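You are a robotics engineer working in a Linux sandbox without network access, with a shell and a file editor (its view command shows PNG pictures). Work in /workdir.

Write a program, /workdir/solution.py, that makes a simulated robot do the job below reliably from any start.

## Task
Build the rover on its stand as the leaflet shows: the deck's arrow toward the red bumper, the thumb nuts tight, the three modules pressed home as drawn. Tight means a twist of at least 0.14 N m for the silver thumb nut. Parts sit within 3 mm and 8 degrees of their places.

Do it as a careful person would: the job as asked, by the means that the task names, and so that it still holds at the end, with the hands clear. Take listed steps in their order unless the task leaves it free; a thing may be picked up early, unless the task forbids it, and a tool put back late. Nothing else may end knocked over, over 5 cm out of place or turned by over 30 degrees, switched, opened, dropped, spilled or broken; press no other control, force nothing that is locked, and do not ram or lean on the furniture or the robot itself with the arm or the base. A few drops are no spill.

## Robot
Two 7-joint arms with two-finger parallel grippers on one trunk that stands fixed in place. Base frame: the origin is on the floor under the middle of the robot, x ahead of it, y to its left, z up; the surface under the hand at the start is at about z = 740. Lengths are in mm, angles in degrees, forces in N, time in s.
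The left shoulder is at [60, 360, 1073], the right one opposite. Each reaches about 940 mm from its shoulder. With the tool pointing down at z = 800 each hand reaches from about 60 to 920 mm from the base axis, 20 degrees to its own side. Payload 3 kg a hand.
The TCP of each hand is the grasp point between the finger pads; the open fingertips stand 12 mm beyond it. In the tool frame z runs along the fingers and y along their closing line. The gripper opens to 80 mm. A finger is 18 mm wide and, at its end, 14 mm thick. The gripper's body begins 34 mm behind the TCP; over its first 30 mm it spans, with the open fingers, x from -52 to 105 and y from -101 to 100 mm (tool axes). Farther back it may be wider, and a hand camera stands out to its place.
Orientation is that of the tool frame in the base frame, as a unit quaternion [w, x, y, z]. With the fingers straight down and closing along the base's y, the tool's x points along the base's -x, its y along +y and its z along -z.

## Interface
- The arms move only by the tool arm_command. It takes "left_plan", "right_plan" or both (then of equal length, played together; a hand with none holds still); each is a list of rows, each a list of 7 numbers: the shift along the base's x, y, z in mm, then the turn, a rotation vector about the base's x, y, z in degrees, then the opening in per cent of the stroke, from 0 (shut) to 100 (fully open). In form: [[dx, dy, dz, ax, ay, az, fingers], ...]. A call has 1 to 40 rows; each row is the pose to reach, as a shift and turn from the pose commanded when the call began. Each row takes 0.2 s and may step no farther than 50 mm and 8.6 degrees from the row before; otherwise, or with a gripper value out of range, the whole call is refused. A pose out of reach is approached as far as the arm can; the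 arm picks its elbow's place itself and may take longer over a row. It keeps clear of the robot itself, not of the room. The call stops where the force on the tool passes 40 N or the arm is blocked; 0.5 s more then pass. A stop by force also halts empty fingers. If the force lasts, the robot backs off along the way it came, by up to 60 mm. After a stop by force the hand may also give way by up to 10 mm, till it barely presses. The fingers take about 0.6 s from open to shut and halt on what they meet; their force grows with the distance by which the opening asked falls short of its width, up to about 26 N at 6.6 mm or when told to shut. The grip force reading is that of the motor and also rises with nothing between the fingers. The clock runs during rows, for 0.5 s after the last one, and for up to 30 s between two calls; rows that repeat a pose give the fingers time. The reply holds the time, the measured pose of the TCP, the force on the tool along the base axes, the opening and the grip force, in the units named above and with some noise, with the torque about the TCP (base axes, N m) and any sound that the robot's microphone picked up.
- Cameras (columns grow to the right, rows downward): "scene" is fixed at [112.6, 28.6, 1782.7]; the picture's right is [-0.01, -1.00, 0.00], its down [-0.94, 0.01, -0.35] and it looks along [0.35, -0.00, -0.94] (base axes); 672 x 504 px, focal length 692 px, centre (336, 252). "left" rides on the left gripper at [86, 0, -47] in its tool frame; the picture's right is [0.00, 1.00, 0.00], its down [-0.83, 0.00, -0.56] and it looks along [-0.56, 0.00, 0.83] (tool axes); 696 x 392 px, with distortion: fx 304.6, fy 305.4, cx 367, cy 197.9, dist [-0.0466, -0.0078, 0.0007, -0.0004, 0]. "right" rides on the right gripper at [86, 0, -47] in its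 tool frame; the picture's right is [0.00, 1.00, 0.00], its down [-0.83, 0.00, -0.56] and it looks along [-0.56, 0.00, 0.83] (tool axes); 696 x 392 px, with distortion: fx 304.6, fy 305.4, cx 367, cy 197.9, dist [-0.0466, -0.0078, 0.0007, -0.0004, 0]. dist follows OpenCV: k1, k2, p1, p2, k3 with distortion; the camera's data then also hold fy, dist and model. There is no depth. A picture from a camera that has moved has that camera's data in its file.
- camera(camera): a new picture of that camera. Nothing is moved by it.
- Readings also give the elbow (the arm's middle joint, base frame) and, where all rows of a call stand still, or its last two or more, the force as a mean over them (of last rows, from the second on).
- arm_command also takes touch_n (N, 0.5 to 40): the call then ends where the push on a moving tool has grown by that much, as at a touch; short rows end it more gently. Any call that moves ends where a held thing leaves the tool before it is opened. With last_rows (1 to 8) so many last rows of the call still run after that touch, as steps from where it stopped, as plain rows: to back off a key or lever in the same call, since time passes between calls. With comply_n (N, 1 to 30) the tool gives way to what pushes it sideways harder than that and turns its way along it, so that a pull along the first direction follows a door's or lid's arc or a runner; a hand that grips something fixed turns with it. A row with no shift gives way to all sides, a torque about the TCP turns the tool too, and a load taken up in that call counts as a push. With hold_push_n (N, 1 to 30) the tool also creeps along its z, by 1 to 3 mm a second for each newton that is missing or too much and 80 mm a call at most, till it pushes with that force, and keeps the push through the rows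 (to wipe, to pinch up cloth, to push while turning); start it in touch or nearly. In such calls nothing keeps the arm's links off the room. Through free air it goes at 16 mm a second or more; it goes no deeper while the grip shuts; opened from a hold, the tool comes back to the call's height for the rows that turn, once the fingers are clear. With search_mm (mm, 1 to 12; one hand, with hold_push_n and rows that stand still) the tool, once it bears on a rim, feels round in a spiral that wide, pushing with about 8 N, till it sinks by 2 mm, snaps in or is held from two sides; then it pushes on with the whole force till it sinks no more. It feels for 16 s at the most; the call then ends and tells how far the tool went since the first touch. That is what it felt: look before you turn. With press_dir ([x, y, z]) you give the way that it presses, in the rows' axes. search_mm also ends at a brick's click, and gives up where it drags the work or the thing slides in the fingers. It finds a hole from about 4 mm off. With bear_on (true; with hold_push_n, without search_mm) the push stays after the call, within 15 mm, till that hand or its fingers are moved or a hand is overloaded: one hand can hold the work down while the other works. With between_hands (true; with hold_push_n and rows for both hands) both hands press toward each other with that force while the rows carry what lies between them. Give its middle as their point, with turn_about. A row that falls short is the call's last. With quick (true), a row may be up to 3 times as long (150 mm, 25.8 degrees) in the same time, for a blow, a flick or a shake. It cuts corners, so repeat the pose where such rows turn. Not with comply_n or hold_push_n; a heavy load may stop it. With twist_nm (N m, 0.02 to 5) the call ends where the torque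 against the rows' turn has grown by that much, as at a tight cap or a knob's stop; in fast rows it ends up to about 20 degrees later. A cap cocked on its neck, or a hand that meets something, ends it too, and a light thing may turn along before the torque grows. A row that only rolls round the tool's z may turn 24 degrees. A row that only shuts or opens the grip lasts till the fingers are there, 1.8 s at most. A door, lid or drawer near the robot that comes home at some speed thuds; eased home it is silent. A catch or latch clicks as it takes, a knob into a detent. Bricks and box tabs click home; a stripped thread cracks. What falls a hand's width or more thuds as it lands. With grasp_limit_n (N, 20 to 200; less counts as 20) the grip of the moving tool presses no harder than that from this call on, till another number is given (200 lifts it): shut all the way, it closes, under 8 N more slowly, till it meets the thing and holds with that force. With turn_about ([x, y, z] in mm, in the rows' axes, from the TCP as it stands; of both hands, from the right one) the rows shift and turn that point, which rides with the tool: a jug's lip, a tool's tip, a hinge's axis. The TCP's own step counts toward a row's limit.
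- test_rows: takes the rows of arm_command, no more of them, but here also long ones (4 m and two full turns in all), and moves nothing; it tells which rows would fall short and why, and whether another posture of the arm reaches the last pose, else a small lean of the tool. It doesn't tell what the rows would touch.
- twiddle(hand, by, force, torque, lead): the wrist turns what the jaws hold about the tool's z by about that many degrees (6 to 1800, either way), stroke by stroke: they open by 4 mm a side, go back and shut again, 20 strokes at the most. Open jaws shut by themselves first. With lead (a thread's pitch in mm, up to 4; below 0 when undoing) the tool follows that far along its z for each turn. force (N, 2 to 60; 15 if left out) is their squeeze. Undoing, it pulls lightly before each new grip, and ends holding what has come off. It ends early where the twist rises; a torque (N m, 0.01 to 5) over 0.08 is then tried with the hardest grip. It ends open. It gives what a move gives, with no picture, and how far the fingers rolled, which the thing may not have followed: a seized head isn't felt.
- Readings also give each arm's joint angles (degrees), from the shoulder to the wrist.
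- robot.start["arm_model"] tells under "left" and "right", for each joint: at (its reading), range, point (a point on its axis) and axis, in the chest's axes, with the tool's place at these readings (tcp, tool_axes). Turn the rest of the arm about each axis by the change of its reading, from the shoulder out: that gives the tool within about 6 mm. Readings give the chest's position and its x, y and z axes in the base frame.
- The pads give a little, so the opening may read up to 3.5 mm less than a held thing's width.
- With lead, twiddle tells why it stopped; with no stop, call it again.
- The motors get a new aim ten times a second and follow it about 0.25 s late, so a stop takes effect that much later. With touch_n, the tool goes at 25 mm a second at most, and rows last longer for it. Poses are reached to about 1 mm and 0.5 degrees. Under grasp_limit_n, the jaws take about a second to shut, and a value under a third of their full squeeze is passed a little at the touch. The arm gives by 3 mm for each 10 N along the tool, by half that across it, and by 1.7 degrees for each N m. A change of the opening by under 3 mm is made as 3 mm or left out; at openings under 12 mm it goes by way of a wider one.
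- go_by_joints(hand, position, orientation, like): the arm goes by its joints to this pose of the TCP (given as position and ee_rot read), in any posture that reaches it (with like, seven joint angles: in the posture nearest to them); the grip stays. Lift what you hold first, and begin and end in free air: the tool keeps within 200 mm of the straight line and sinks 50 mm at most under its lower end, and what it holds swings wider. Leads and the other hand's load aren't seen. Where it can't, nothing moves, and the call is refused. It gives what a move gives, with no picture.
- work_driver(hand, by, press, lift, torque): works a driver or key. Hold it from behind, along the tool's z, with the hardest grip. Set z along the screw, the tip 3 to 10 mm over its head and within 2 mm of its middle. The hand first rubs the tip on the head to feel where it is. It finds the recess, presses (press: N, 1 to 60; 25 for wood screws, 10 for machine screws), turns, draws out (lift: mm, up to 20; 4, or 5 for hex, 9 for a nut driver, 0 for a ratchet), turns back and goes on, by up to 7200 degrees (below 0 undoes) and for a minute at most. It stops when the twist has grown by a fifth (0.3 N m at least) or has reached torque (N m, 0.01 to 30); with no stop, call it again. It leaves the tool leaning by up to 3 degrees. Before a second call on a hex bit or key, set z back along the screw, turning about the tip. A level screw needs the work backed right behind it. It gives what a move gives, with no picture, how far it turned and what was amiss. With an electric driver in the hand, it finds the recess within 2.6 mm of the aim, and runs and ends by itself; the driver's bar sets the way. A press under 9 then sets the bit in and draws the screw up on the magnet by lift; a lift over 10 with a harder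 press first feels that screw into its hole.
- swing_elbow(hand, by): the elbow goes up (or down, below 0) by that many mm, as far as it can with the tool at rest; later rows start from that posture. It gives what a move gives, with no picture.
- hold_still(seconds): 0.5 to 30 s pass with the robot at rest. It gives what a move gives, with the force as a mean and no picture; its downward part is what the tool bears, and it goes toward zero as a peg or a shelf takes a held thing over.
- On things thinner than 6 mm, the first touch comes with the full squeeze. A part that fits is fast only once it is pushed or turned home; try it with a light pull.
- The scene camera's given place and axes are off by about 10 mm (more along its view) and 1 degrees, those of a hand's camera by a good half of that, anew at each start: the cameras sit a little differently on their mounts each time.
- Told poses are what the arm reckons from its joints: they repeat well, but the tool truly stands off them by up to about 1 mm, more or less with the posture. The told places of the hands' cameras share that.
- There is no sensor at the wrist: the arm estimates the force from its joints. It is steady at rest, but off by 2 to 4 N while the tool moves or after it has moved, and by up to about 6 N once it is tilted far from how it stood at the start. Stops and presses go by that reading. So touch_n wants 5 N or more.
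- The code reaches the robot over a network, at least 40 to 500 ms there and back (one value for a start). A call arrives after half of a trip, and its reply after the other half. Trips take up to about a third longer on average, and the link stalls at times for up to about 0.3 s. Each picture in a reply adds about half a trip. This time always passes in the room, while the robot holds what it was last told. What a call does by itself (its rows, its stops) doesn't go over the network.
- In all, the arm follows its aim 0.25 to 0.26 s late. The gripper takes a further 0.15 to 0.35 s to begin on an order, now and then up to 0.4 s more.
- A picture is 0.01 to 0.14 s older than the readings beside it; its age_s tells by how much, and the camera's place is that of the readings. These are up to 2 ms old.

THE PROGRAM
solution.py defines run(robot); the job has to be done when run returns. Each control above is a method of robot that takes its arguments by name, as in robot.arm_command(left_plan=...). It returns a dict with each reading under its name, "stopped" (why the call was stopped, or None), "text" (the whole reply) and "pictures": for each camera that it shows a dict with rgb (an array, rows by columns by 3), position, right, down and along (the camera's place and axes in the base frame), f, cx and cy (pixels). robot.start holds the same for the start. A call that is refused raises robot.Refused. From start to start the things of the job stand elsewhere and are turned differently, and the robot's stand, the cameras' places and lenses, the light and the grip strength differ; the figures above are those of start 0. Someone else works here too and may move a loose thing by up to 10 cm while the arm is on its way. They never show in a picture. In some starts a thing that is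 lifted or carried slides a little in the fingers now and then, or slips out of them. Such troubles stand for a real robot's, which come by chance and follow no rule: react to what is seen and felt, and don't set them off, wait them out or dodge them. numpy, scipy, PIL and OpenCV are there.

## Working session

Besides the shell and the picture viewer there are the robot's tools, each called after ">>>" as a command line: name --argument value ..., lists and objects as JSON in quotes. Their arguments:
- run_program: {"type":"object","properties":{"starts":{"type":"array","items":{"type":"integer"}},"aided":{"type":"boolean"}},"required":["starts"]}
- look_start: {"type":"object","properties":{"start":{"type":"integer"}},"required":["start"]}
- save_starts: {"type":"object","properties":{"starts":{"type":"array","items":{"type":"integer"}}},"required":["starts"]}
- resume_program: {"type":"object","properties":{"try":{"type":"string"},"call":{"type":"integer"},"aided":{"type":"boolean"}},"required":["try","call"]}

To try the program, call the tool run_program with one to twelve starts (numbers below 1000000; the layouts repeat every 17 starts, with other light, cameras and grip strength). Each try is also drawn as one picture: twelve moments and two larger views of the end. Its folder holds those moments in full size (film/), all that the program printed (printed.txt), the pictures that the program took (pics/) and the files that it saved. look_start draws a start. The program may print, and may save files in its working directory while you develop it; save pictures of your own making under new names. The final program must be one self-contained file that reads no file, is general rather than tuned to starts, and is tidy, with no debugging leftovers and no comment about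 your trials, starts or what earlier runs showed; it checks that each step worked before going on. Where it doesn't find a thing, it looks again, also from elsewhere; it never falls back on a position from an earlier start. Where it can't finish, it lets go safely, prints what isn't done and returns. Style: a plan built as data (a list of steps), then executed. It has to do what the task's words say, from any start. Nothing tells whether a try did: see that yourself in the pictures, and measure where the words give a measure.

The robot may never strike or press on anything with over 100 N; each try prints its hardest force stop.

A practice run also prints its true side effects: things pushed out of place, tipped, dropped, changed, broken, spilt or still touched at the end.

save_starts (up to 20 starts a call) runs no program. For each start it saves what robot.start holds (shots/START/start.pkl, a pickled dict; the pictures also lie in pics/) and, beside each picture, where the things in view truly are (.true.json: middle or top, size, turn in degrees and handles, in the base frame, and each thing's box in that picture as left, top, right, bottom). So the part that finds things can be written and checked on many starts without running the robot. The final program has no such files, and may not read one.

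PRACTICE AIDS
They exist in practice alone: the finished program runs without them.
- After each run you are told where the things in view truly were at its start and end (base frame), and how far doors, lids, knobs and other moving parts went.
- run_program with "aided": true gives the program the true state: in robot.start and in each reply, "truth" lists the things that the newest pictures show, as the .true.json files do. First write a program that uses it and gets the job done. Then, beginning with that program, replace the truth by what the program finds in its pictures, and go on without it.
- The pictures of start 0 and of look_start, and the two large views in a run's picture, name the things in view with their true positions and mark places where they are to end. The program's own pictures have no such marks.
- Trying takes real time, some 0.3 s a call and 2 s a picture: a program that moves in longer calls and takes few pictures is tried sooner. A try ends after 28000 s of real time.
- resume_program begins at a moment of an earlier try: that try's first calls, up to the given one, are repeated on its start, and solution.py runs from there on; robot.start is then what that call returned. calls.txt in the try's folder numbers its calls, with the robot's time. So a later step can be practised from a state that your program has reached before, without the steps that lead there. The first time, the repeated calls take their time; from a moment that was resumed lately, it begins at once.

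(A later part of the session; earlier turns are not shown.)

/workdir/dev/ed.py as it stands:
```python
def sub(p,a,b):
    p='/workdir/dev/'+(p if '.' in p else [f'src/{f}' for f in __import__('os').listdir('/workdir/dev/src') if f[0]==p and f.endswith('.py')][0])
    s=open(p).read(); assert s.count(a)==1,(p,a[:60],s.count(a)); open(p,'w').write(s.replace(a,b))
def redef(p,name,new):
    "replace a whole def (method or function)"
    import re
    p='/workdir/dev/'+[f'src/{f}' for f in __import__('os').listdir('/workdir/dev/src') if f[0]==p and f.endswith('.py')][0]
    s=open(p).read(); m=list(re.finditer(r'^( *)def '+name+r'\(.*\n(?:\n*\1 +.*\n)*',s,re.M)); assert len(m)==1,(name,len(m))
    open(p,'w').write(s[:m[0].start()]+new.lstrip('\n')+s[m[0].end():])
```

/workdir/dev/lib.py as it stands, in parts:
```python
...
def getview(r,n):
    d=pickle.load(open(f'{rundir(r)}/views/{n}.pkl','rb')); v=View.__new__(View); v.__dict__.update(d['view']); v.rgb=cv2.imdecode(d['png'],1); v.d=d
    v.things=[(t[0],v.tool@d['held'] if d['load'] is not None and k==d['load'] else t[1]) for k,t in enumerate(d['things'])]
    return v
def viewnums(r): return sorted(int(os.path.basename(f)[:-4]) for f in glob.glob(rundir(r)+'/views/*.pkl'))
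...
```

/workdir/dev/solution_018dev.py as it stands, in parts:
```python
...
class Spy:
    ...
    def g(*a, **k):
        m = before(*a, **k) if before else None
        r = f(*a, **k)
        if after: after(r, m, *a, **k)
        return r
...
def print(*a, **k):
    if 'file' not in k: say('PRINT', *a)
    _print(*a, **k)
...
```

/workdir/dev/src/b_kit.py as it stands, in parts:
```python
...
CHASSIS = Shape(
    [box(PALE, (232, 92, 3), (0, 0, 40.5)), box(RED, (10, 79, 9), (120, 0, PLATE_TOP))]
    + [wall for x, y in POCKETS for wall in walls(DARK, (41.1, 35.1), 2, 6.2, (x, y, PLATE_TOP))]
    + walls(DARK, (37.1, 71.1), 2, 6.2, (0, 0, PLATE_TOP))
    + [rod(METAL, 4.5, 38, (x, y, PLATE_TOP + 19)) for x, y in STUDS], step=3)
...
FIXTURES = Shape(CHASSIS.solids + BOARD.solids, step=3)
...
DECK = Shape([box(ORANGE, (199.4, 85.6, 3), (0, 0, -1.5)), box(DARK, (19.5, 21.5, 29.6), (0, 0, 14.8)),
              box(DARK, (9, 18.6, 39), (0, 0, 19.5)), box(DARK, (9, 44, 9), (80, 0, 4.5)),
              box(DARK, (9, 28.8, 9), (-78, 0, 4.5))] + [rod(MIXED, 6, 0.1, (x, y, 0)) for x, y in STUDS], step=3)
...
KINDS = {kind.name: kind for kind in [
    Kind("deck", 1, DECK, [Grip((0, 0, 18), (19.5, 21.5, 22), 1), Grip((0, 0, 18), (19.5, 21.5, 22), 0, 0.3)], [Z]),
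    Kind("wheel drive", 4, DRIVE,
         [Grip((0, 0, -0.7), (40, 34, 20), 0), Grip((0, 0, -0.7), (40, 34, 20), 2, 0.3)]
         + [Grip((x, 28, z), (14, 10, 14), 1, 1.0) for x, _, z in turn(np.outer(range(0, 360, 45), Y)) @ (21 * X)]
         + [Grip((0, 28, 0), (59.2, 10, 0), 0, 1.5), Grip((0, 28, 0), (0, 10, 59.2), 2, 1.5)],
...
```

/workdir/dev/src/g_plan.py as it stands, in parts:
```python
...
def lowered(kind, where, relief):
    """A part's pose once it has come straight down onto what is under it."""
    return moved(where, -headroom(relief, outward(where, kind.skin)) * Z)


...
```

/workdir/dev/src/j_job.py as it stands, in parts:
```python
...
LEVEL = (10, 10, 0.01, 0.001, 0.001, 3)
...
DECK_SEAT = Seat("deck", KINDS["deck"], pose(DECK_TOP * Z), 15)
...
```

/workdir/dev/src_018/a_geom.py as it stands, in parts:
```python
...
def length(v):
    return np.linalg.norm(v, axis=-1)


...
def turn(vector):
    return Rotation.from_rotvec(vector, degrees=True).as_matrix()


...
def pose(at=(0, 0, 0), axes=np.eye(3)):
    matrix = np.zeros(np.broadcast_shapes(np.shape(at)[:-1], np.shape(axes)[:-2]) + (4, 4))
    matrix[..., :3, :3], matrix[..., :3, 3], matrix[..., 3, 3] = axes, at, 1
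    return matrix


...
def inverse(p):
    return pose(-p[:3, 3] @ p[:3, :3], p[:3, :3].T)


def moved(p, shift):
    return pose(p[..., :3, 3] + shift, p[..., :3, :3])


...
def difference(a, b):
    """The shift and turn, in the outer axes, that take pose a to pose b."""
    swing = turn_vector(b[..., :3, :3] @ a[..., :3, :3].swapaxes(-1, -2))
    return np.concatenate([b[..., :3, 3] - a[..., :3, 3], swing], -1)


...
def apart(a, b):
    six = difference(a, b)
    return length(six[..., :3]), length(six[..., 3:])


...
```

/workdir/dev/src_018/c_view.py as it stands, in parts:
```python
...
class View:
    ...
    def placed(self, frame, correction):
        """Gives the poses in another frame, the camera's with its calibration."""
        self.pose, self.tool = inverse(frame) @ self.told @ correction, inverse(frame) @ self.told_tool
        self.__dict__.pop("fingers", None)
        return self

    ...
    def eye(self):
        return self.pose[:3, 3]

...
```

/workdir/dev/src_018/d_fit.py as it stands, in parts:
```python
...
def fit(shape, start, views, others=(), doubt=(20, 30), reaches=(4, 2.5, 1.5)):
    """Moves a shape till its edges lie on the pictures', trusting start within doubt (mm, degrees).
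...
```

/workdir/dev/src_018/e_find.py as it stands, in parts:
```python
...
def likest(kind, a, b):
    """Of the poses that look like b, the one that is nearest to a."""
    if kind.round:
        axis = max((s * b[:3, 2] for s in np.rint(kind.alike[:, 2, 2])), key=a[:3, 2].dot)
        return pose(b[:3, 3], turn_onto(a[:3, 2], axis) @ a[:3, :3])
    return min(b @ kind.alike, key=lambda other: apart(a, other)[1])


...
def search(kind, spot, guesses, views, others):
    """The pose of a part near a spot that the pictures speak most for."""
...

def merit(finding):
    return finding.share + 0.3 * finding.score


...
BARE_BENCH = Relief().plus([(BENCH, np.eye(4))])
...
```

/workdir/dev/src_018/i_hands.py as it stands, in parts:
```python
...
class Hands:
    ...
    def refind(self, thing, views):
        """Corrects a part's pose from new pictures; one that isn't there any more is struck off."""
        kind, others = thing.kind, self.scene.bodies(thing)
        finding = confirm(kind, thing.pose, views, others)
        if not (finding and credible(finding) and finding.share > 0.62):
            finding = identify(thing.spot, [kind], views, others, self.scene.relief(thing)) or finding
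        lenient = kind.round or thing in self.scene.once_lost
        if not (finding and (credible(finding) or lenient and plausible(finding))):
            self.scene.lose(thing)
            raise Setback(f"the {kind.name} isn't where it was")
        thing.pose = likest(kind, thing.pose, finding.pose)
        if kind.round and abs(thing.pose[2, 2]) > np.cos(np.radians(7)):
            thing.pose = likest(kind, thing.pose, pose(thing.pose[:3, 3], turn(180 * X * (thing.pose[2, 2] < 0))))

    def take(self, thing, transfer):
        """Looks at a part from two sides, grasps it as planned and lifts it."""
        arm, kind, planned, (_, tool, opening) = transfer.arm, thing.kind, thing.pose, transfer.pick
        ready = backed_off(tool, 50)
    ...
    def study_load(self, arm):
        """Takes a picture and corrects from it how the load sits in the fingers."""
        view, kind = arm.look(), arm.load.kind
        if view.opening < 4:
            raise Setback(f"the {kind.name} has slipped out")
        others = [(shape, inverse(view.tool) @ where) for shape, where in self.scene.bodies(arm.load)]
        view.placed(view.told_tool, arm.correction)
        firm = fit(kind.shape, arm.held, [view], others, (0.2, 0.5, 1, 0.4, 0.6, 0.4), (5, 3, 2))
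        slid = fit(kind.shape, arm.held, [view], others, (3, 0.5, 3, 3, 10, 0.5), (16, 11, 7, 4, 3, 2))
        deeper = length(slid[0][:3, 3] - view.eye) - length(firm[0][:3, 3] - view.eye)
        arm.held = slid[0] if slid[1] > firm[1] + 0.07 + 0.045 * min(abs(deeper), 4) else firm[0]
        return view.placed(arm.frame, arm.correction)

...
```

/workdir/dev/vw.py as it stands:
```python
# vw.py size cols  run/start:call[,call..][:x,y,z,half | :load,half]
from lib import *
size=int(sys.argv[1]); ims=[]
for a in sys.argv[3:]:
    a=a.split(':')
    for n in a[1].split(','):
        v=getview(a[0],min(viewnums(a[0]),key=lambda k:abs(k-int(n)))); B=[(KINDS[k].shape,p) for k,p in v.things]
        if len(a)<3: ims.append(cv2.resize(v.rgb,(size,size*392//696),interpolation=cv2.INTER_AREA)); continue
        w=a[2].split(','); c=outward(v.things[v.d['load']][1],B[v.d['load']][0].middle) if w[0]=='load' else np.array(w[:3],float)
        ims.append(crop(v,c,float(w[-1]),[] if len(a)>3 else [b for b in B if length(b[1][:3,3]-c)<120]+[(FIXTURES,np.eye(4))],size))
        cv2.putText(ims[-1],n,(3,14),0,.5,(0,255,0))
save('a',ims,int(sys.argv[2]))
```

View /workdir/v/a.jpg

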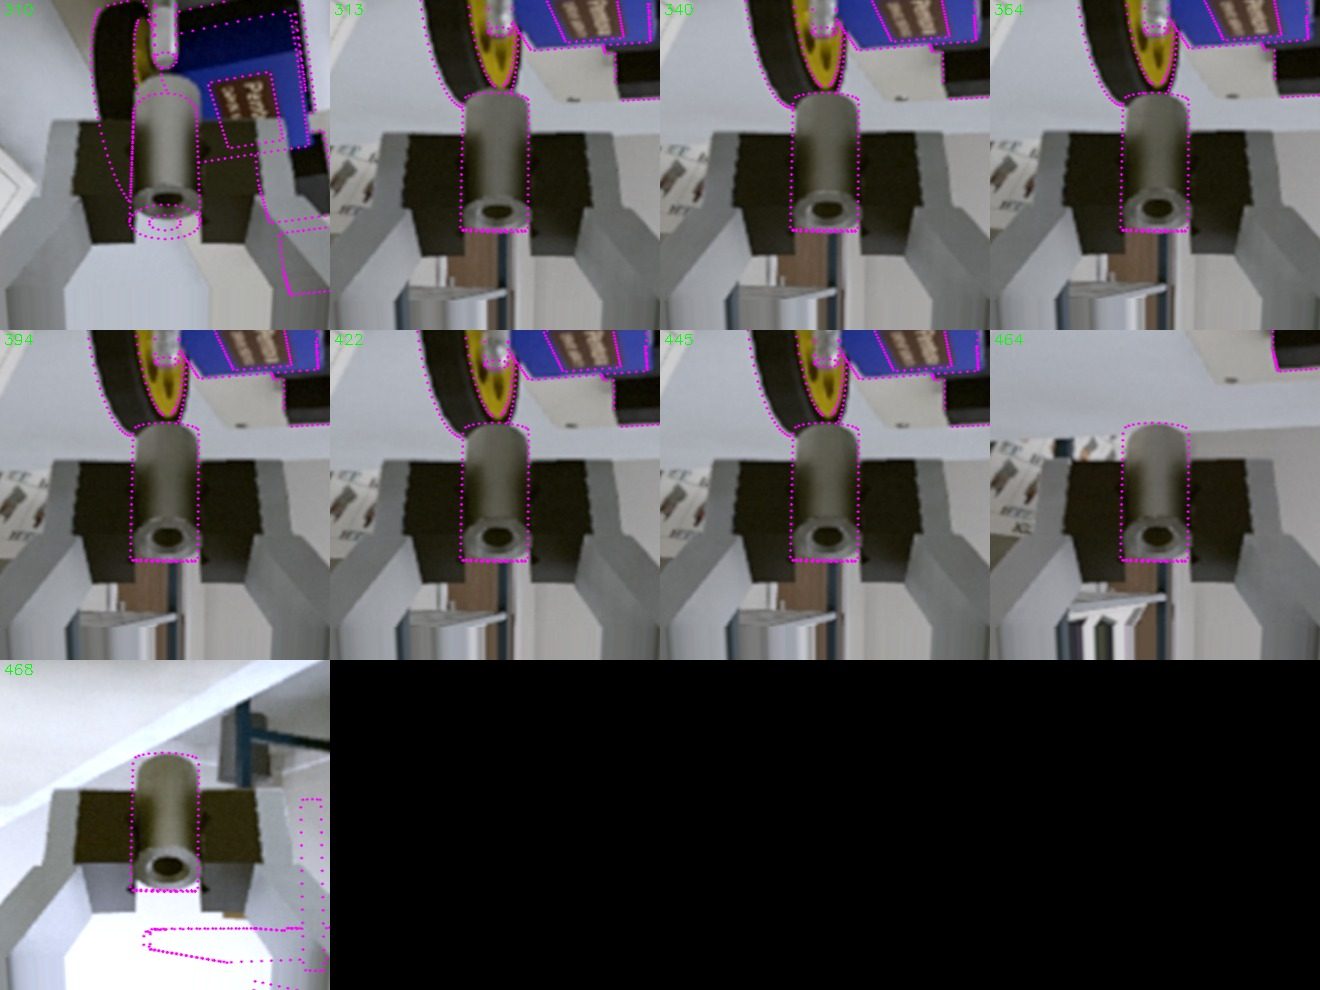

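```bash
cd /workdir/dev; cat > t_slid.py <<'E'
from lib import *
def prep(v):
    kind=KINDS[v.d['things'][v.d['load']][0]]; others=[(FIXTURES,np.eye(4))]+[(KINDS[n].shape,p) for k,(n,p) in enumerate(v.things) if k!=v.d['load']]
    others=[(s,inverse(v.tool)@p) for s,p in others]; v.placed(v.told_tool,v.d['correction']); return kind,others
def old(kind,held,view,others):
    firm = fit(kind.shape, held, [view], others, (0.2, 0.5, 1, 0.4, 0.6, 0.4), (5, 3, 2))
    slid = fit(kind.shape, held, [view], others, (3, 0.5, 3, 3, 10, 0.5), (16, 11, 7, 4, 3, 2))
    deeper = length(slid[0][:3, 3] - view.eye) - length(firm[0][:3, 3] - view.eye)
    return firm,(slid if slid[1] > firm[1] + 0.07 + 0.045 * min(abs(deeper), 4) else firm)
def new(kind,held,view,others):
    fits=[fit(kind.shape, moved(held,d*Z), [view], others, (0.2, 0.5, 1, 0.4, 0.6, 0.4), (5, 3, 2)) for d in (0,2,-2,4,-4,6,8)]
    firm=max(fits,key=lambda f:f[1]-0.03*abs(f[0][2,3]-held[2,3])-0.03*(f is not fits[0]))
    slid = fit(kind.shape, firm[0], [view], others, (3, 0.5, 3, 3, 10, 0.5), (16, 11, 7, 4, 3, 2))
    deeper = length(slid[0][:3, 3] - view.eye) - length(firm[0][:3, 3] - view.eye)
    return firm,(slid if slid[1] > firm[1] + 0.07 + 0.045 * min(abs(deeper), 4) else firm)
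if __name__=='__main__':
  N=0
  for d in sorted(glob.glob(f'../runs/{sys.argv[1]}_start*')):
    r=sys.argv[1][1:]+'/'+d.split('start')[1]; ns=viewnums(r); last=None
    for l in open(d+'/log.txt'):
        if ' TAKE ' in l: last=l
        if ' held ' in l and last:
            last=None; n=int(l.split()[0][1:]); v=getview(r,n); kind,others=prep(v); h=v.d['held']; N+=1
            f,a=old(kind,h,v,others); g,b=new(kind,h,v,others); mm,dg=apart(a[0],b[0])
            if mm>0.7 or dg>2 or a is not f: print('DIFF' if mm>0.7 or dg>2 else 'same',r,n,kind.name[:6],f'firm {f[1]:.2f} old {a[1]:.2f}',difference(h,a[0])[[0,2,3,4]].round(1),f'firm {g[1]:.2f} new {b[1]:.2f}',difference(h,b[0])[[0,2,3,4]].round(1),flush=True)
  print(N)
E
(python t_slid.py 015 > /tmp/sA.txt 2>&1 &); python t_slid.py 018 > /tmp/sB.txt; sleep 10; cat /tmp/sA.txt /tmp/sB.txt | sort | cut -c1-150
```

```text
                                          ~~~~~~~^^^^^
                  ~~~~^^^^^^^^^^^^^^^^^^^^^^^^^^^^^^^^^^^
    d=pickle.load(open(f'{rundir(r)}/views/{n}.pkl','rb')); v=View.__new__(View); v.__dict__.update(d['view']); v.rgb=cv2.imdecode(d['png'],1); v.d=d
    last=None; n=int(l.split()[0][1:]); v=getview(r,n); kind,others=prep(v); h=v.d['held']; N+=1
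  File "/workdir/dev/lib.py", line 39, in getview
  File "/workdir/dev/t_slid.py", line 23, in <module>
FileNotFoundError: [Errno 2] No such file or directory: '/workdir/runs/015_start13/views/155.pkl'
Traceback (most recent call last):
same 18/13 154 thumb  firm 0.61 old 0.75 [0.4 0.9 0.4 3. ] firm 0.61 new 0.75 [ 0.3  1.  -0.   3.1]Traceback (most recent call last):
  File "/workdir/dev/t_slid.py", line 23, in <module>
    last=None; n=int(l.split()[0][1:]); v=getview(r,n); kind,others=prep(v); h=v.d['held']; N+=1
                                          ~~~~~~~^^^^^
  File "/workdir/dev/lib.py", line 39, in getview
    d=pickle.load(open(f'{rundir(r)}/views/{n}.pkl','rb')); v=View.__new__(View); v.__dict__.update(d['view']); v.rgb=cv2.imdecode(d['png'],1); v.d=d
                  ~~~~^^^^^^^^^^^^^^^^^^^^^^^^^^^^^^^^^^^
FileNotFoundError: [Errno 2] No such file or directory: '/workdir/runs/018_start13/views/184.pkl'
```

```bash
cd /workdir/dev; sed -i "s/if ' held ' in l and last:/if l.split()[1:2]==['held'] and last:/" t_slid.py; (python t_slid.py 015 > /tmp/sA.txt 2>&1 &); python t_slid.py 018 > /tmp/sB.txt; sleep 10; cat /tmp/sA.txt /tmp/sB.txt | sort | cut -c1-150
```

```text
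201
206
DIFF 15/13 426 spacer firm 0.45 old 0.60 [-0.7 -0.5  0.1 -0.9] firm 0.49 new 0.49 [ 0.  -1.3 -0.  -0.1]
DIFF 15/14 149 range  firm 0.46 old 0.46 [-0.   0.1 -0.2  0.1] firm 0.46 new 0.61 [ 1.3 -0.8 -1.9  1.3]
DIFF 15/14 521 spacer firm 0.46 old 0.59 [ 0.4 -0.6  1.2 -3.6] firm 0.46 new 0.46 [-0. -0.  0. -0.]
DIFF 15/15 278 spacer firm 0.50 old 0.67 [ 0.7 -0.6 -0.6  5.6] firm 0.56 new 0.56 [-0.1  0.6  0.  -0. ]
DIFF 15/15 492 thumb  firm 0.73 old 0.89 [-1.3  0.7  1.  -2. ] firm 0.73 new 0.73 [-0.  -0.1  0.  -0.1]
DIFF 15/16 190 wheel  firm 0.62 old 0.62 [-0.2 -1.2 -0.   0. ] firm 0.62 new 0.73 [-0.7 -0.4 -0.3  0.6]
DIFF 15/16 737 thumb  firm 0.80 old 0.96 [-1.6  1.1  0.  -1. ] firm 0.88 new 0.88 [ 0.   0.2 -0.   0.1]
DIFF 15/17 1225 range  firm 0.51 old 0.51 [-0.   0.5  0.   0.2] firm 0.51 new 0.71 [-1.6  2.1 -1.6  0.5]
DIFF 15/17 468 spacer firm 0.44 old 0.60 [-0.4  0.2 -0.  -2.9] firm 0.44 new 0.56 [1.2 0.6 0.8 4.7]
DIFF 15/17 609 thumb  firm 0.73 old 0.87 [-1.2  1.   0.4 -1.6] firm 0.73 new 0.73 [-0.   0.2  0.   0. ]
DIFF 15/2 839 thumb  firm 0.76 old 0.89 [-0.1 -0.3  0.1  2.4] firm 0.83 new 0.83 [ 0.  -0.6  0.   0. ]
DIFF 15/4 466 spacer firm 0.81 old 1.00 [ 1.5  0.1  0.2 -0.8] firm 0.89 new 0.89 [-0.   1.3 -0.  -0.1]
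DIFF 15/4 576 thumb  firm 0.67 old 0.67 [-0.  -0.7 -0.   0.2] firm 0.67 new 0.80 [-1.  -0.1  0.7  1.7]
DIFF 15/5 1348 range  firm 0.39 old 0.59 [0.5 3.3 0.5 5.9] firm 0.56 new 0.56 [-0.   3.   0.   0.2]
DIFF 15/5 431 spacer firm 0.47 old 0.59 [ 0.7 -1.   1.2 -1.7] firm 0.47 new 0.47 [-0.  -0.3 -0.  -0. ]
DIFF 15/5 805 thumb  firm 0.76 old 0.88 [-0.8  0.1  0.9 -1.6] firm 0.83 new 0.83 [-0.1 -0.4  0.  -0. ]
DIFF 15/7 295 spacer firm 0.27 old 0.79 [0.6 1.7 0.6 7.2] firm 0.72 new 0.72 [-0.   2.8  0.   0.1]
DIFF 15/7 410 spacer firm 0.52 old 0.70 [-0.7 -0.9  0.6  5.7] firm 0.52 new 0.52 [-0. -1.  0. -0.]
DIFF 15/7 924 contro firm 0.38 old 0.38 [-0.  -1.2  0.1  0.4] firm 0.56 new 0.56 [ 0.  -2.4  0.3  0.9]
DIFF 15/9 148 wheel  firm 0.44 old 0.63 [-1.   0.5  0.4  0.7] firm 0.51 new 0.51 [-0.2 -1.3  0.  -0.5]
DIFF 18/15 147 wheel  firm 0.65 old 0.65 [0.  0.8 0.  0.2] firm 0.65 new 0.78 [-0.9  1.3  0.2  0.1]
DIFF 18/15 276 spacer firm 0.50 old 0.50 [-0.  0. -0. -0.] firm 0.50 new 0.65 [ 1.1 -1.  -0.8 -1.7]
DIFF 18/15 396 spacer firm 0.54 old 0.54 [-0.  -0.2  0.  -0. ] firm 0.54 new 0.64 [ 0.1 -0.3  0.2 -2.3]
DIFF 18/35 387 spacer firm 0.45 old 0.65 [-2.2  1.7  0.6  3. ] firm 0.45 new 0.45 [-0.  -0.1 -0.  -0. ]
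DIFF 18/35 476 thumb  firm 0.72 old 0.82 [-0.6  0.4 -0.  -1.2] firm 0.82 new 0.82 [ 0. -0. -0.  0.]
DIFF 18/40 124 contro firm 0.42 old 0.65 [-1.3 -0.5  0.9  4. ] firm 0.56 new 0.56 [ 0.  -1.9  0.   0.7]
DIFF 18/40 468 spacer firm 0.60 old 0.83 [ 1.8 -1.8 -1.  13.1] firm 0.66 new 0.66 [ 0.  -0.6 -0.  -0. ]
DIFF 18/40 623 spacer firm 0.55 old 0.67 [-0.2  0.3  0.1 -1.6] firm 0.65 new 0.65 [ 0.1 -0.4 -0.   0.2]
DIFF 18/41 310 spacer firm 0.05 old 0.72 [ 1.6  1.7 -0.9 27.1] firm 0.68 new 0.68 [-0.   4.7  0.1  0. ]
DIFF 18/41 682 spacer firm 0.40 old 0.61 [ 0.  -0.4  0.7 -1.6] firm 0.40 new 0.57 [-0.  -0.5  1.8  0.5]
DIFF 18/42 956 contro firm 0.34 old 0.70 [ 1.9 -4.9  0.8 -0.4] firm 0.61 new 0.61 [-0.  -2.9  0.   0.4]
DIFF 18/44 411 spacer firm 0.58 old 0.58 [ 0.  -0.1 -0.  -0. ] firm 0.58 new 0.70 [-0.8  0.  -0.1  6.9]
DIFF 18/44 953 thumb  firm 0.74 old 0.74 [-0.   0.   0.  -0.1] firm 0.74 new 0.92 [-1.6  1.  -0.1 -1.3]
DIFF 18/46 423 spacer firm 0.21 old 0.62 [-1.6  2.8 -0.1  7.3] firm 0.65 new 0.65 [-0.   2.6  0.  -0. ]
DIFF 18/54 370 spacer firm 0.54 old 0.69 [ 0.7 -0.1 -0.  -1.5] firm 0.62 new 0.62 [-0.1  0.6 -0.  -0.1]
DIFF 18/54 412 spacer firm 0.43 old 0.52 [-0.3 -1.6 -0.2  5.5] firm 0.43 new 0.43 [-0.  -0.8 -0.   0. ]
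DIFF 18/54 511 spacer firm 0.59 old 0.70 [-0.  -0.  -1.6  6.1] firm 0.59 new 0.59 [ 0.   0.4 -0.  -0.1]
same 15/13 469 spacer firm 0.57 old 0.71 [ 0.1 -0.5  0.7  4.4] firm 0.57 new 0.71 [ 0.2 -0.5  0.7  4.4]
same 15/13 579 thumb  firm 0.77 old 0.87 [-0.3 -0.  -0.5 -1.3] firm 0.77 new 0.87 [-0.1 -0.1 -0.3 -1.3]
same 15/13 775 thumb  firm 0.66 old 0.79 [-0.5  0.2  0.4 -1.9] firm 0.66 new 0.81 [-0.3  0.   0.5 -1.9]
same 15/14 126 thumb  firm 0.39 old 0.56 [0.  0.3 1.1 2.7] firm 0.39 new 0.59 [0.1 0.3 0.4 2.9]
same 15/14 235 wheel  firm 0.54 old 0.67 [-0.6  0.6  0.7 -2. ] firm 0.54 new 0.66 [-0.7  0.7  0.5 -2. ]
same 15/14 480 spacer firm 0.29 old 0.76 [ 0.1  1.5 -0.2  6.5] firm 0.67 new 0.79 [-0.3  1.8  0.2  6.9]
same 15/14 693 thumb  firm 0.72 old 0.82 [ 0.  -0.9  0.6  0.4] firm 0.76 new 0.76 [ 0.  -1.   0.   0.1]
same 15/14 906 thumb  firm 0.58 old 0.76 [-0.3  0.   0.2 -2.1] firm 0.62 new 0.74 [-0.2 -0.  -0.2 -2.1]
same 15/15 319 spacer firm 0.58 old 0.75 [ 0.9 -0.1  1.  -1.5] firm 0.58 new 0.70 [ 0.9 -0.1  0.9 -1.5]
same 15/16 1141 range  firm 0.44 old 0.63 [ 0.9 -0.   1.5  6.5] firm 0.44 new 0.62 [ 0.9 -0.   1.4  6.6]
same 15/16 121 wheel  firm 0.46 old 0.66 [-1.2 -0.3  0.8  0.5] firm 0.50 new 0.69 [-1.2 -0.3  0.8  0.4]
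same 15/16 378 spacer firm 0.42 old 0.64 [ 0.5 -1.1  0.2  4.1] firm 0.50 new 0.64 [ 0.6 -1.1  0.1  4.1]
same 15/17 150 wheel  firm 0.47 old 0.60 [-1.   0.4 -0.5  0.8] firm 0.47 new 0.61 [-1.   0.4 -0.6  0.8]
same 15/17 347 spacer firm 0.69 old 0.78 [ 0.2  0.6  0.3 -1.2] firm 0.78 new 0.78 [-0.   1.1  0.  -0.1]
same 15/17 383 spacer firm 0.45 old 0.55 [-0.   0.  -0.1 -2.1] firm 0.45 new 0.57 [ 0.   0.  -0.1 -2.1]
same 15/17 543 batter firm 0.40 old 0.88 [-0.8  5.7  0.1 -0. ] firm 0.88 new 0.88 [-0.2  5.4  0.   0.1]
same 15/2 121 wheel  firm 0.56 old 0.67 [ 0.6  0.  -1.1  0.2] firm 0.56 new 0.66 [ 0.6  0.1 -1.1  0.2]
same 15/2 153 wheel  firm 0.58 old 0.69 [0.2 1.5 2.  3.6] firm 0.58 new 0.71 [0.1 1.7 0.3 3.9]
same 15/2 216 wheel  firm 0.51 old 0.87 [-1.   0.1  0.1 -0. ] firm 0.56 new 0.87 [-1.   0.1  0.1 -0.1]
same 15/2 237 wheel  firm 0.49 old 0.70 [-1.4  0.4  0.1  1.1] firm 0.49 new 0.70 [-1.4  0.4  0.1  1.1]
same 15/2 300 spacer firm 0.52 old 0.68 [-0.   0.4  0.5  1.9] firm 0.62 new 0.72 [-0.1  0.5  1.   2.1]
same 15/2 382 spacer firm 0.46 old 0.67 [ 1.2 -0.4  0.7 -1.9] firm 0.53 new 0.71 [ 1.3 -0.4  0.2 -2. ]
same 15/2 419 spacer firm 0.61 old 0.71 [-0.1  0.   1.2 -1.8] firm 0.61 new 0.74 [ 0.1 -0.1  0.5 -1.6]
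same 15/2 741 thumb  firm 0.56 old 0.67 [0.2 1.3 0.4 0.1] firm 0.56 new 0.67 [-0.1  1.4  0.9 -0.9]
same 15/4 1171 motor  firm 0.61 old 0.85 [ 0.2  0.6 -0.9  7. ] firm 0.61 new 0.85 [ 0.4  0.5 -0.9  7.1]
same 15/4 133 spacer firm 0.49 old 0.83 [ 1.3  0.9 -0.3 -6.4] firm 0.67 new 0.88 [ 0.9  1.2 -0.  -6.7]
same 15/4 179 wheel  firm 0.25 old 0.65 [-1.2  1.8 -0.6 -3.1] firm 0.42 new 0.66 [-1.2  1.8 -0.6 -3.1]
same 15/4 222 wheel  firm 0.24 old 0.70 [-2.3  5.2 -0.1 -1.2] firm 0.38 new 0.72 [-2.2  5.2  0.1 -1.2]
same 15/4 277 wheel  firm 0.50 old 0.66 [-1.   0.9 -0.3  0.9] firm 0.50 new 0.66 [-1.   0.9 -0.4  0.8]
same 15/4 400 spacer firm 0.44 old 0.62 [-0.9 -0.5  0.8  6.2] firm 0.44 new 0.65 [-0.8 -0.6  0.8  6.2]
same 15/4 939 thumb  firm 0.63 old 0.76 [-0.5 -0.  -0.3  3.4] firm 0.63 new 0.75 [-0.4 -0.1 -0.3  3.5]
same 15/4 99 batter firm 0.67 old 0.83 [-0.8 -0.2 -0.2 -0.6] firm 0.67 new 0.83 [-0.8 -0.2 -0.2 -0.6]
same 15/5 625 thumb  firm 0.61 old 0.73 [ 0.1 -0.3  1.   0.2] firm 0.61 new 0.61 [-0.  -0.2  0.   0. ]
same 15/7 227 wheel  firm 0.72 old 0.82 [-0.5 -0.8  1.2 -2.2] firm 0.72 new 0.84 [-0.6 -0.7  0.4 -2.4]
same 15/7 330 spacer firm 0.47 old 0.66 [ 0.5 -0.7  0.1  5.8] firm 0.52 new 0.66 [ 0.3 -0.6  0.   5.8]
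same 15/7 98 spacer firm 0.39 old 0.50 [-0.2 -1.2  0.4  3.8] firm 0.39 new 0.62 [ 0.1 -1.2 -0.3  4.2]
same 15/9 445 deck firm 0.68 old 0.89 [-1.  -0.3 -0.1  0. ] firm 0.68 new 0.89 [-1.  -0.3  0.   0. ]
same 15/9 983 range  firm 0.51 old 0.62 [ 0.3 -1.3  0.8  5.9] firm 0.51 new 0.64 [ 0.3 -1.4  0.6  5.8]
same 18/13 154 thumb  firm 0.61 old 0.75 [0.4 0.9 0.4 3. ] firm 0.61 new 0.75 [ 0.3  1.  -0.   3.1]
same 18/13 1788 wheel  firm 0.48 old 0.62 [-0.8  0.7 -0.2 -4.5] firm 0.48 new 0.63 [-0.8  0.7 -0.1 -4.5]
same 18/15 1006 range  firm 0.59 old 0.69 [ 0.4 -0.   0.1  0.2] firm 0.63 new 0.63 [ 0.1  0.1 -0.  -0.2]
same 18/15 118 wheel  firm 0.49 old 0.62 [-0.7  0.3 -0.9  0.8] firm 0.49 new 0.62 [-0.7  0.4 -0.9  0.8]
same 18/15 590 thumb  firm 0.59 old 0.70 [-0.5  0.6  0.4 -1.6] firm 0.65 new 0.65 [-0.   0.5  0.  -0. ]
same 18/35 690 thumb  firm 0.63 old 0.87 [ 0.9 -0.5  0.2  2.4] firm 0.63 new 0.85 [ 0.9 -0.5  0.1  2.4]
same 18/35 795 thumb  firm 0.58 old 0.72 [-1.4  0.5 -0.  -5.8] firm 0.58 new 0.72 [-1.5  0.5  0.  -6.3]
same 18/40 176 wheel  firm 0.79 old 0.88 [-0.3  0.4  1.3 -0. ] firm 0.79 new 0.79 [-0.1  0.1  0.  -0.1]
same 18/40 238 wheel  firm 0.72 old 0.88 [-0.7 -0.5  1.4 -0.9] firm 0.72 new 0.86 [-0.6 -1.   0.1 -2. ]
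same 18/40 436 spacer firm 0.53 old 0.68 [-0.2 -0.7  0.2  6.1] firm 0.53 new 0.71 [-0.2 -0.7  0.2  6.1]
same 18/40 99 thumb  firm 0.42 old 0.83 [-0.7 -0.   0.   4.2] firm 0.53 new 0.84 [-0.6 -0.1  0.1  4.2]
same 18/41 142 wheel  firm 0.47 old 0.60 [-0.8  0.1  0.5  0.9] firm 0.47 new 0.61 [-0.8 -0.   0.8  0.9]
same 18/41 1423 range  firm 0.46 old 0.57 [-0.1  0.7 -0.2  5.2] firm 0.46 new 0.57 [-0.1  0.7 -0.3  5.2]
same 18/41 278 batter firm 0.38 old 0.87 [-0.4  4.7  0.   0.1] firm 0.87 new 0.87 [-0.2  4.5 -0.   0.2]
same 18/41 646 spacer firm 0.68 old 0.79 [-0.1  0.1  0.1 -1.6] firm 0.68 new 0.81 [-0.   0.1  0.2 -1.5]
same 18/41 98 spacer firm 0.36 old 0.53 [-0.9 -0.5 -0.1  6.3] firm 0.36 new 0.52 [-1.  -0.4 -0.1  6.2]
same 18/42 96 wheel  firm 0.66 old 0.75 [ 0.3  1.   0.3 -2.1] firm 0.70 new 0.70 [-0.   0.8  0.1 -0.4]
same 18/44 1137 range  firm 0.44 old 0.66 [ 1.2 -0.6 -0.1  3.7] firm 0.44 new 0.65 [ 1.3 -0.7 -0.1  3.8]
same 18/44 126 wheel  firm 0.26 old 0.60 [-1.8  0.1  0.3  0.5] firm 0.39 new 0.63 [-1.8  0.1  0.3  0.5]
same 18/44 168 wheel  firm 0.47 old 0.71 [-0.7  1.  -0.3 -6.9] firm 0.47 new 0.71 [-0.6  0.9 -0.2 -6.9]
same 18/45 341 spacer firm 0.50 old 0.85 [-0.5  1.   0.3 -1.9] firm 0.50 new 0.79 [-0.7  1.2  0.1 -1.6]
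same 18/45 98 wheel  firm 0.60 old 0.75 [-1.3  0.3  0.3  0.1] firm 0.60 new 0.74 [-1.3  0.3  0.3  0.1]
same 18/46 296 wheel  firm 0.43 old 0.61 [-1.1 -0.   0.  -0.3] firm 0.43 new 0.62 [-1.  -0.1  0.1 -0.3]
same 18/46 561 spacer firm 0.68 old 0.79 [-0.1  0.6  0.4  1.1] firm 0.68 new 0.82 [-0.2  0.7  0.1  1. ]
same 18/46 580 spacer firm 0.50 old 0.63 [-0.  -0.6 -0.2 -2. ] firm 0.50 new 0.69 [-0.1 -0.6 -0.3 -1.9]
same 18/46 665 thumb  firm 0.71 old 0.81 [-0.1 -0.4  0.8  1.3] firm 0.71 new 0.79 [-0.  -0.4  0.7  1.4]
```

```bash
cd /workdir/dev; python - <<'E'
from ed import *
sub('i','''        firm = fit(kind.shape, arm.held, [view], others, (0.2, 0.5, 1, 0.4, 0.6, 0.4), (5, 3, 2))
        slid = fit(kind.shape, arm.held, [view], others, (3, 0.5, 3, 3, 10, 0.5), (16, 11, 7, 4, 3, 2))
        deeper = length(slid[0][:3, 3] - view.eye) - length(firm[0][:3, 3] - view.eye)
        arm.held = slid[0] if slid[1] > firm[1] + 0.07 + 0.045 * min(abs(deeper), 4) else firm[0]
''','''        arm.held = fit_held(kind, arm.held, view, others)
''')
sub('e','''def merit(finding):''','''def fit_held(kind, held, view, others):
    """How a part sits in the fingers; as one picture tells little of depth, a shift or tilt needs good evidence."""
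    slides = (0, 2, -2, 4, -4, 6, 8)
    fits = [fit(kind.shape, moved(held, far * Z), [view], others, (0.2, 0.5, 1, 0.4, 0.6, 0.4), (5, 3, 2)) for far in slides]
    firm, share = fits[np.argmax([share - 0.03 * (abs(at - held)[2, 3] + bool(far)) for far, (at, share) in zip(slides, fits)])]
    free, better = fit(kind.shape, firm, [view], others, (3, 0.5, 3, 3, 10, 0.5), (16, 11, 7, 4, 3, 2))
    deeper = abs(length(free[:3, 3] - view.eye) - length(firm[:3, 3] - view.eye))
    doubt = 0.07 + 0.045 * min(deeper, 4) + kind.round * min(0.03 + 0.015 * apart(firm, free)[1], 0.15)
    return free if better > share + doubt else firm


def merit(finding):''')
sub('i','''            thing.pose = likest(kind, thing.pose, pose(thing.pose[:3, 3], turn(180 * X * (thing.pose[2, 2] < 0))))
''','''            thing.pose = likest(kind, thing.pose, pose(thing.pose[:3, 3], turn(180 * X * (thing.pose[2, 2] < 0))))
            standing = lowered(kind, thing.pose, BARE_BENCH)
            if 1.8 < apart(standing, thing.pose)[0] < 5:
                thing.pose = fit(kind.shape, standing, views, others, LEVEL, (8, 4, 2))[0]
''')
E
./L 18/40 1290 1412 | grep -E "TAKE|held|seat|push|refind" | cut -c1-120; python vw.py 330 4 18/40:1395,1422:load,45 18/40:1395,1422:0,0,105,30
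```

```text
#1298  held -0.0 -0.3 -0.5 0.0 0.1 -0.1
#1298   fit locate_seat 0.22 0.0 0.4 0.0 -0.0 0.0 0.0
#1298   fit locate_seat 0.37 -1.7 0.3 0.0 -0.0 0.0 0.0
#1298  seat -1.7 0.3 0.0 -0.0 0.0 0.0
#1311  push snap False above 6.5 F [-0.1  0.4 19.1]
#1314  held 0.0 -0.1 -0.3 0.1 0.1 -0.1
#1314   fit locate_seat 0.39 0.2 0.1 0.0 -0.0 0.0 0.0
#1314   fit locate_seat 0.54 -1.6 -0.2 0.0 -0.0 0.0 0.1
#1314  seat -1.6 -0.2 0.0 -0.0 0.0 0.1
#1324  push snap False above 6.5 F [-0.7  0.  21.5]
#1327  held 0.0 0.0 -0.0 -0.0 0.1 0.0
#1327   fit locate_seat 0.37 0.1 -0.0 0.0 -0.0 0.0 0.0
#1327   fit locate_seat 0.51 -2.0 -0.3 0.0 -0.0 0.0 0.1
#1327  seat -2.0 -0.3 0.0 -0.0 0.0 0.1
#1340  push snap False above 7.8 F [-4.8 -3.3 22.6]
#1343  held 0.0 0.0 -0.0 -0.0 0.1 0.0
#1343   fit locate_seat 0.35 0.1 0.1 0.0 -0.0 0.0 0.0
#1343   fit locate_seat 0.53 -1.7 -0.1 0.0 -0.0 0.0 0.1
#1343  seat -1.7 -0.1 0.0 -0.0 0.0 0.1
#1358  push snap False above 6.1 F [-5.4 -1.9 23.8]
#1361  held 0.0 -0.0 -0.1 0.0 0.0 -0.0
#1361   fit locate_seat 0.44 0.2 0.4 0.0 -0.0 0.0 0.0
#1361   fit locate_seat 0.51 -2.0 0.2 0.0 -0.0 0.0 0.1
#1361  seat -2.0 0.2 0.0 -0.0 0.0 0.1
#1374  push snap False above 8.0 F [-3.   1.2 27.2]
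#1377  held 0.0 0.0 -0.1 0.1 0.0 -0.0
#1377   fit locate_seat 0.40 0.1 0.4 0.0 -0.0 0.0 0.0
#1377   fit locate_seat 0.49 -1.8 0.2 0.0 -0.0 0.0 0.1
#1377  seat -1.8 0.2 0.0 -0.0 0.0 0.1
#1392  push snap False above 6.3 F [-2.7  0.5 26.2]
#1395  held -0.0 0.0 -0.3 -0.0 -0.2 0.0
#1395   fit locate_seat 0.43 0.2 0.4 0.0 -0.0 0.0 0.0
#1395   fit locate_seat 0.51 -1.8 0.2 0.0 -0.0 0.0 0.1
#1395  seat -1.8 0.2 0.0 -0.0 0.0 0.1
#1410  push snap False above 8.0 F [-3.9  0.7 26.8]
```

View /workdir/v/a.jpg

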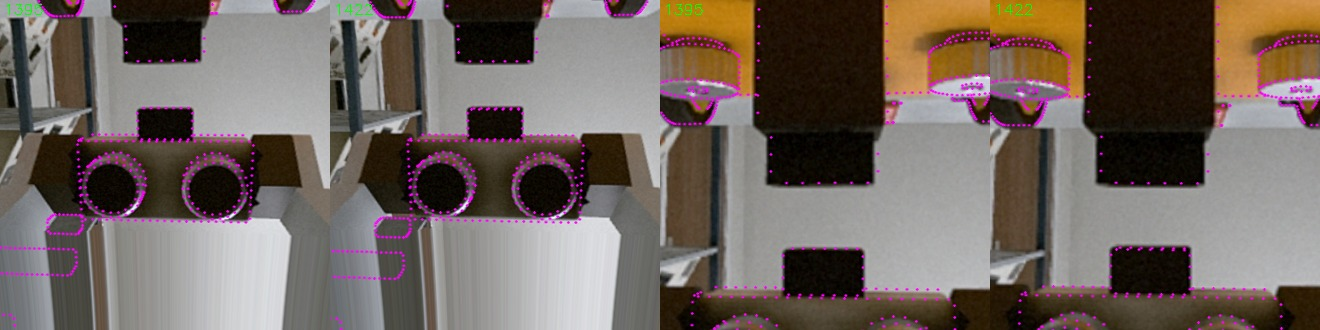

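```bash
cd /workdir/runs; cat > ../dev/pushes.py <<'E'
import sys,glob,re
for d in sorted(sum([glob.glob(f'/workdir/runs/{a}_*') for a in sys.argv[1:]],[])):
    out=[];cur=None
    for l in open(d+'/log.txt'):
        w=l.split()
        if w[1:2]==['TAKE']:
            cur=None
            if re.search(r'-> \(-?(80|78|0)\.0,-?0\.0,(80.4|81.0|120.0)',l): cur=[w[2][:3]+' '+w[w.index('->')-1],[],[]]; out.append(cur)
        if w[1:2]==['STEP'] and w[3]=='check': cur=None
        if cur and w[1:2]==['seat'] and not cur[2]: cur[1]=w[2]
        if cur and w[1:2]==['push']: cur[2].append('S' if w[3]=='True' else w[5])
    print(d.split('/')[-1][1:].replace('_start','/'),' | '.join(f"{a} x{b} {','.join(c)}" for a,b,c in out))
E
python3 ../dev/pushes.py 015 018
```

```text
15/13 con 1/0 x0.5 above,above,above
15/14 con 15/15 x0.3 above | mot 22/8 x-0.6 above | ran 45/45 x-0.4 above,above
15/15 con 3/0 x0.9 above,above | con 11/0 x-0.9 above,above,above
15/16 con 0/0 x[]  | con 1/0 x0.3 above,above,above | mot 7/7 x-0.5 above,above | ran 45/45 x-0.0 above,above
15/17 con 0/0 x[]  | con 2/0 x0.2 above,above | mot 23/8 x-0.4 above | ran 45/45 x0.0 above,above,above | ran 2/8 x-0.0 above
15/2 con 10/8 x1.3 above,above,above
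15/4 con 16/15 x0.1 above | mot 16/15 x-0.3 above,above | mot 8/0 x0.0 above,above,above | ran 45/45 x-1.2 above
15/5 con 8/7 x1.1 above | mot 23/8 x2.1 above,above | mot 14/7 x-0.1 above | ran 45/45 x0.1 above,above,above
15/7 con 23/23 x-0.0 above,above | con 11/0 x1.0 above,above | mot 21/23 x-0.6 above | ran 45/45 x-1.5 above,above,above,above
15/9 con 1/0 x0.6 above | mot 1/0 x-0.4 above,above | ran 45/45 x0.0 above,above
18/13 
18/15 con 2/0 x0.3 S | mot 15/15 x-1.4 S | ran 45/45 x-1.8 S
18/35 con 10/7 x0.3 -3.4,S | mot 3/0 x-0.4 S | ran 46/52 x0.0 S
18/40 con 7/8 x1.3 S | mot 1/0 x-0.0 S | ran 45/45 x-1.7 6.5,6.5,7.8,6.1,8.0,6.3,8.0 | ran 45/45 x0.1 S
18/41 con 25/23 x0.1 S | mot 22/23 x-1.0 S | ran 45/45 x-1.5 S
18/42 con 10/8 x1.1 2.5 | con 2/7 x0.5 S | mot 15/45 x-0.2 S | ran 45/45 x0.5 S
18/44 con 2/0 x0.0 S | mot 0/0 x-0.3 S | ran 6/0 x-1.9 S
18/45 con 15/15 x0.5 S | mot 1/0 x-0.7 S | ran 44/45 x0.1 S
18/46 con 8/8 x0.1 S | mot 1/0 x-0.4 S | ran 45/45 x-0.6 S
18/54 con 2/0 x0.8 S | mot 0/0 x0.1 S | ran 45/45 x-0.0 7.1,6.8,5.1,S
```

```bash
cd /workdir/dev; cat > t_graze.py <<'E'
from lib import *
import re
for d in sorted(glob.glob('../runs/018_start*')):
    r='18/'+d.split('start')[1]; cur=None; prev=None
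    for l in open(d+'/log.txt'):
        w=l.split()
        if w[1:2]==['TAKE']: cur='0.0,120.0' in l
        if cur and w[1:2]==['seat']:
            cur=None; v=getview(r,int(w[0][1:])); others=[(KINDS[n].shape,p) for n,p in v.things if n!='deck']; home=DECK_SEAT.pose; o=[]
            for dz,tilt in ((0.01,0.005),(0.5,0.005),(0.5,0.2)):
                near = fit(DECK, home, [v], others, (0.5, 0.5, dz, tilt, tilt, 0.1), (5, 3, 2)); far = fit(DECK, home, [v], others, (3, 3, dz, tilt, tilt, 0.3), (15, 10, 6, 3, 2))
                o.append(' '.join(f'{s:.2f}({(p@pose(51*Z))[0,3]:4.1f},{p[2,3]-69:4.1f})' for p,s in (near,far)))
            print(r,w[0],v.eye.round(),' | '.join(o))
E
python t_graze.py
```

```text
18/15 #1006 [118.   0. 124.] 0.46(-0.0, 0.0) 0.60(-1.8, 0.0) | 0.88(-0.1, 0.7) 0.95(-0.6, 0.5) | 0.91(-0.1, 0.6) 0.95(-0.6, 0.5)
18/35 #1020 [ 99.   1. 104.] 0.57( 0.0, 0.0) 0.56(-0.3, 0.0) | 0.97(-0.0, 0.5) 0.97(-0.1, 0.5) | 0.97(-0.1, 0.5) 0.97(-0.2, 0.5)
18/40 #1298 [101.  -5. 115.] 0.22( 0.0, 0.0) 0.37(-1.7, 0.0) | 0.90( 0.2, 0.9) 0.96( 0.5, 1.0) | 0.90( 0.2, 0.9) 0.93( 0.5, 1.0)
18/40 #1457 [105.  -6. 120.] 0.51( 0.1, 0.0) 0.46(-1.7, 0.0) | 0.86(-0.1, 0.7) 0.88(-0.2, 0.7) | 0.85(-0.1, 0.7) 0.87(-0.1, 0.7)
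18/41 #1441 [116.   0. 118.] 0.65(-0.1, 0.0) 0.76(-1.5, 0.0) | 0.72(-0.1, 0.3) 0.82(-0.7, 0.4) | 0.65(-0.1, 0.3) 0.84(-0.7, 0.4)
18/42 #1100 [ 97.   5. 118.] 0.90( 0.5,-0.0) 0.92( 0.8, 0.0) | 0.91( 0.4,-0.1) 0.92( 0.8, 0.0) | 0.92( 0.4,-0.1) 0.94( 0.7, 0.0)
18/44 #1137 [ 87.  -5. 194.] 0.61(-0.1, 0.0) 0.72(-2.1, 0.0) | 0.66(-0.2, 0.4) 0.77(-1.8, 0.3) | 0.67(-0.2, 0.4) 0.77(-1.8, 0.3)
18/45 #1032 [107.   5. 120.] 0.82( 0.1, 0.0) 0.84(-0.2, 0.0) | 0.91(-0.0, 0.1) 0.86(-0.0, 0.2) | 0.89(-0.0, 0.1) 0.86(-0.0, 0.2)
18/46 #1293 [ 98.   2. 115.] 0.79( 0.1, 0.0) 0.90(-0.6, 0.0) | 0.94(-0.0, 0.3) 0.94(-0.1, 0.3) | 0.93(-0.0, 0.3) 0.93(-0.1, 0.2)
18/54 #1106 [107.  -4. 118.] 0.92(-0.0, 0.0) 0.93( 0.1, 0.0) | 0.92( 0.1, 0.1) 0.91( 0.4, 0.2) | 0.94( 0.1, 0.1) 0.92( 0.4, 0.2)
```

```bash
cd /workdir/dev; cat > t_graze2.py <<'E'
from lib import *
A=[]
for d in sorted(glob.glob('../runs/018_start*'))[1:]:
    r='18/'+d.split('start')[1]; cur=None; rows=[]
    for l in open(d+'/log.txt'):
        w=l.split()
        if w[1:2]==['TAKE']: cur=w[2] in('wheel','battery','spacer')
        if cur and w[1:2]==['seat']:
            cur=None; v=getview(r,int(w[0][1:])); others=[(KINDS[n].shape,p) for n,p in v.things]; home=np.eye(4); o=[]
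            for dz in (0.01,0.3,0.5):
                near = fit(CHASSIS, home, [v], others, (0.5, 0.5, dz, .005, .005, 0.1), (5, 3, 2)); far = fit(CHASSIS, home, [v], others, (3, 3, dz, .005, .005, 0.3), (15, 10, 6, 3, 2))
                p,s=far if far[1]>near[1]+.05 else near; o.append(np.r_[p[:3,3],s])
            rows.append(o)
    rows=np.array(rows); A.append(np.c_[np.diff(rows,axis=0)[...,:3].std(0),rows[...,3].mean(0),rows[...,3].min(0)])
print(np.mean(A,0))
E
python t_graze2.py
```

```text
[[0.5  0.52 0.   0.68 0.53]
 [0.33 0.36 0.24 0.7  0.59]
 [0.31 0.35 0.36 0.7  0.6 ]]
```

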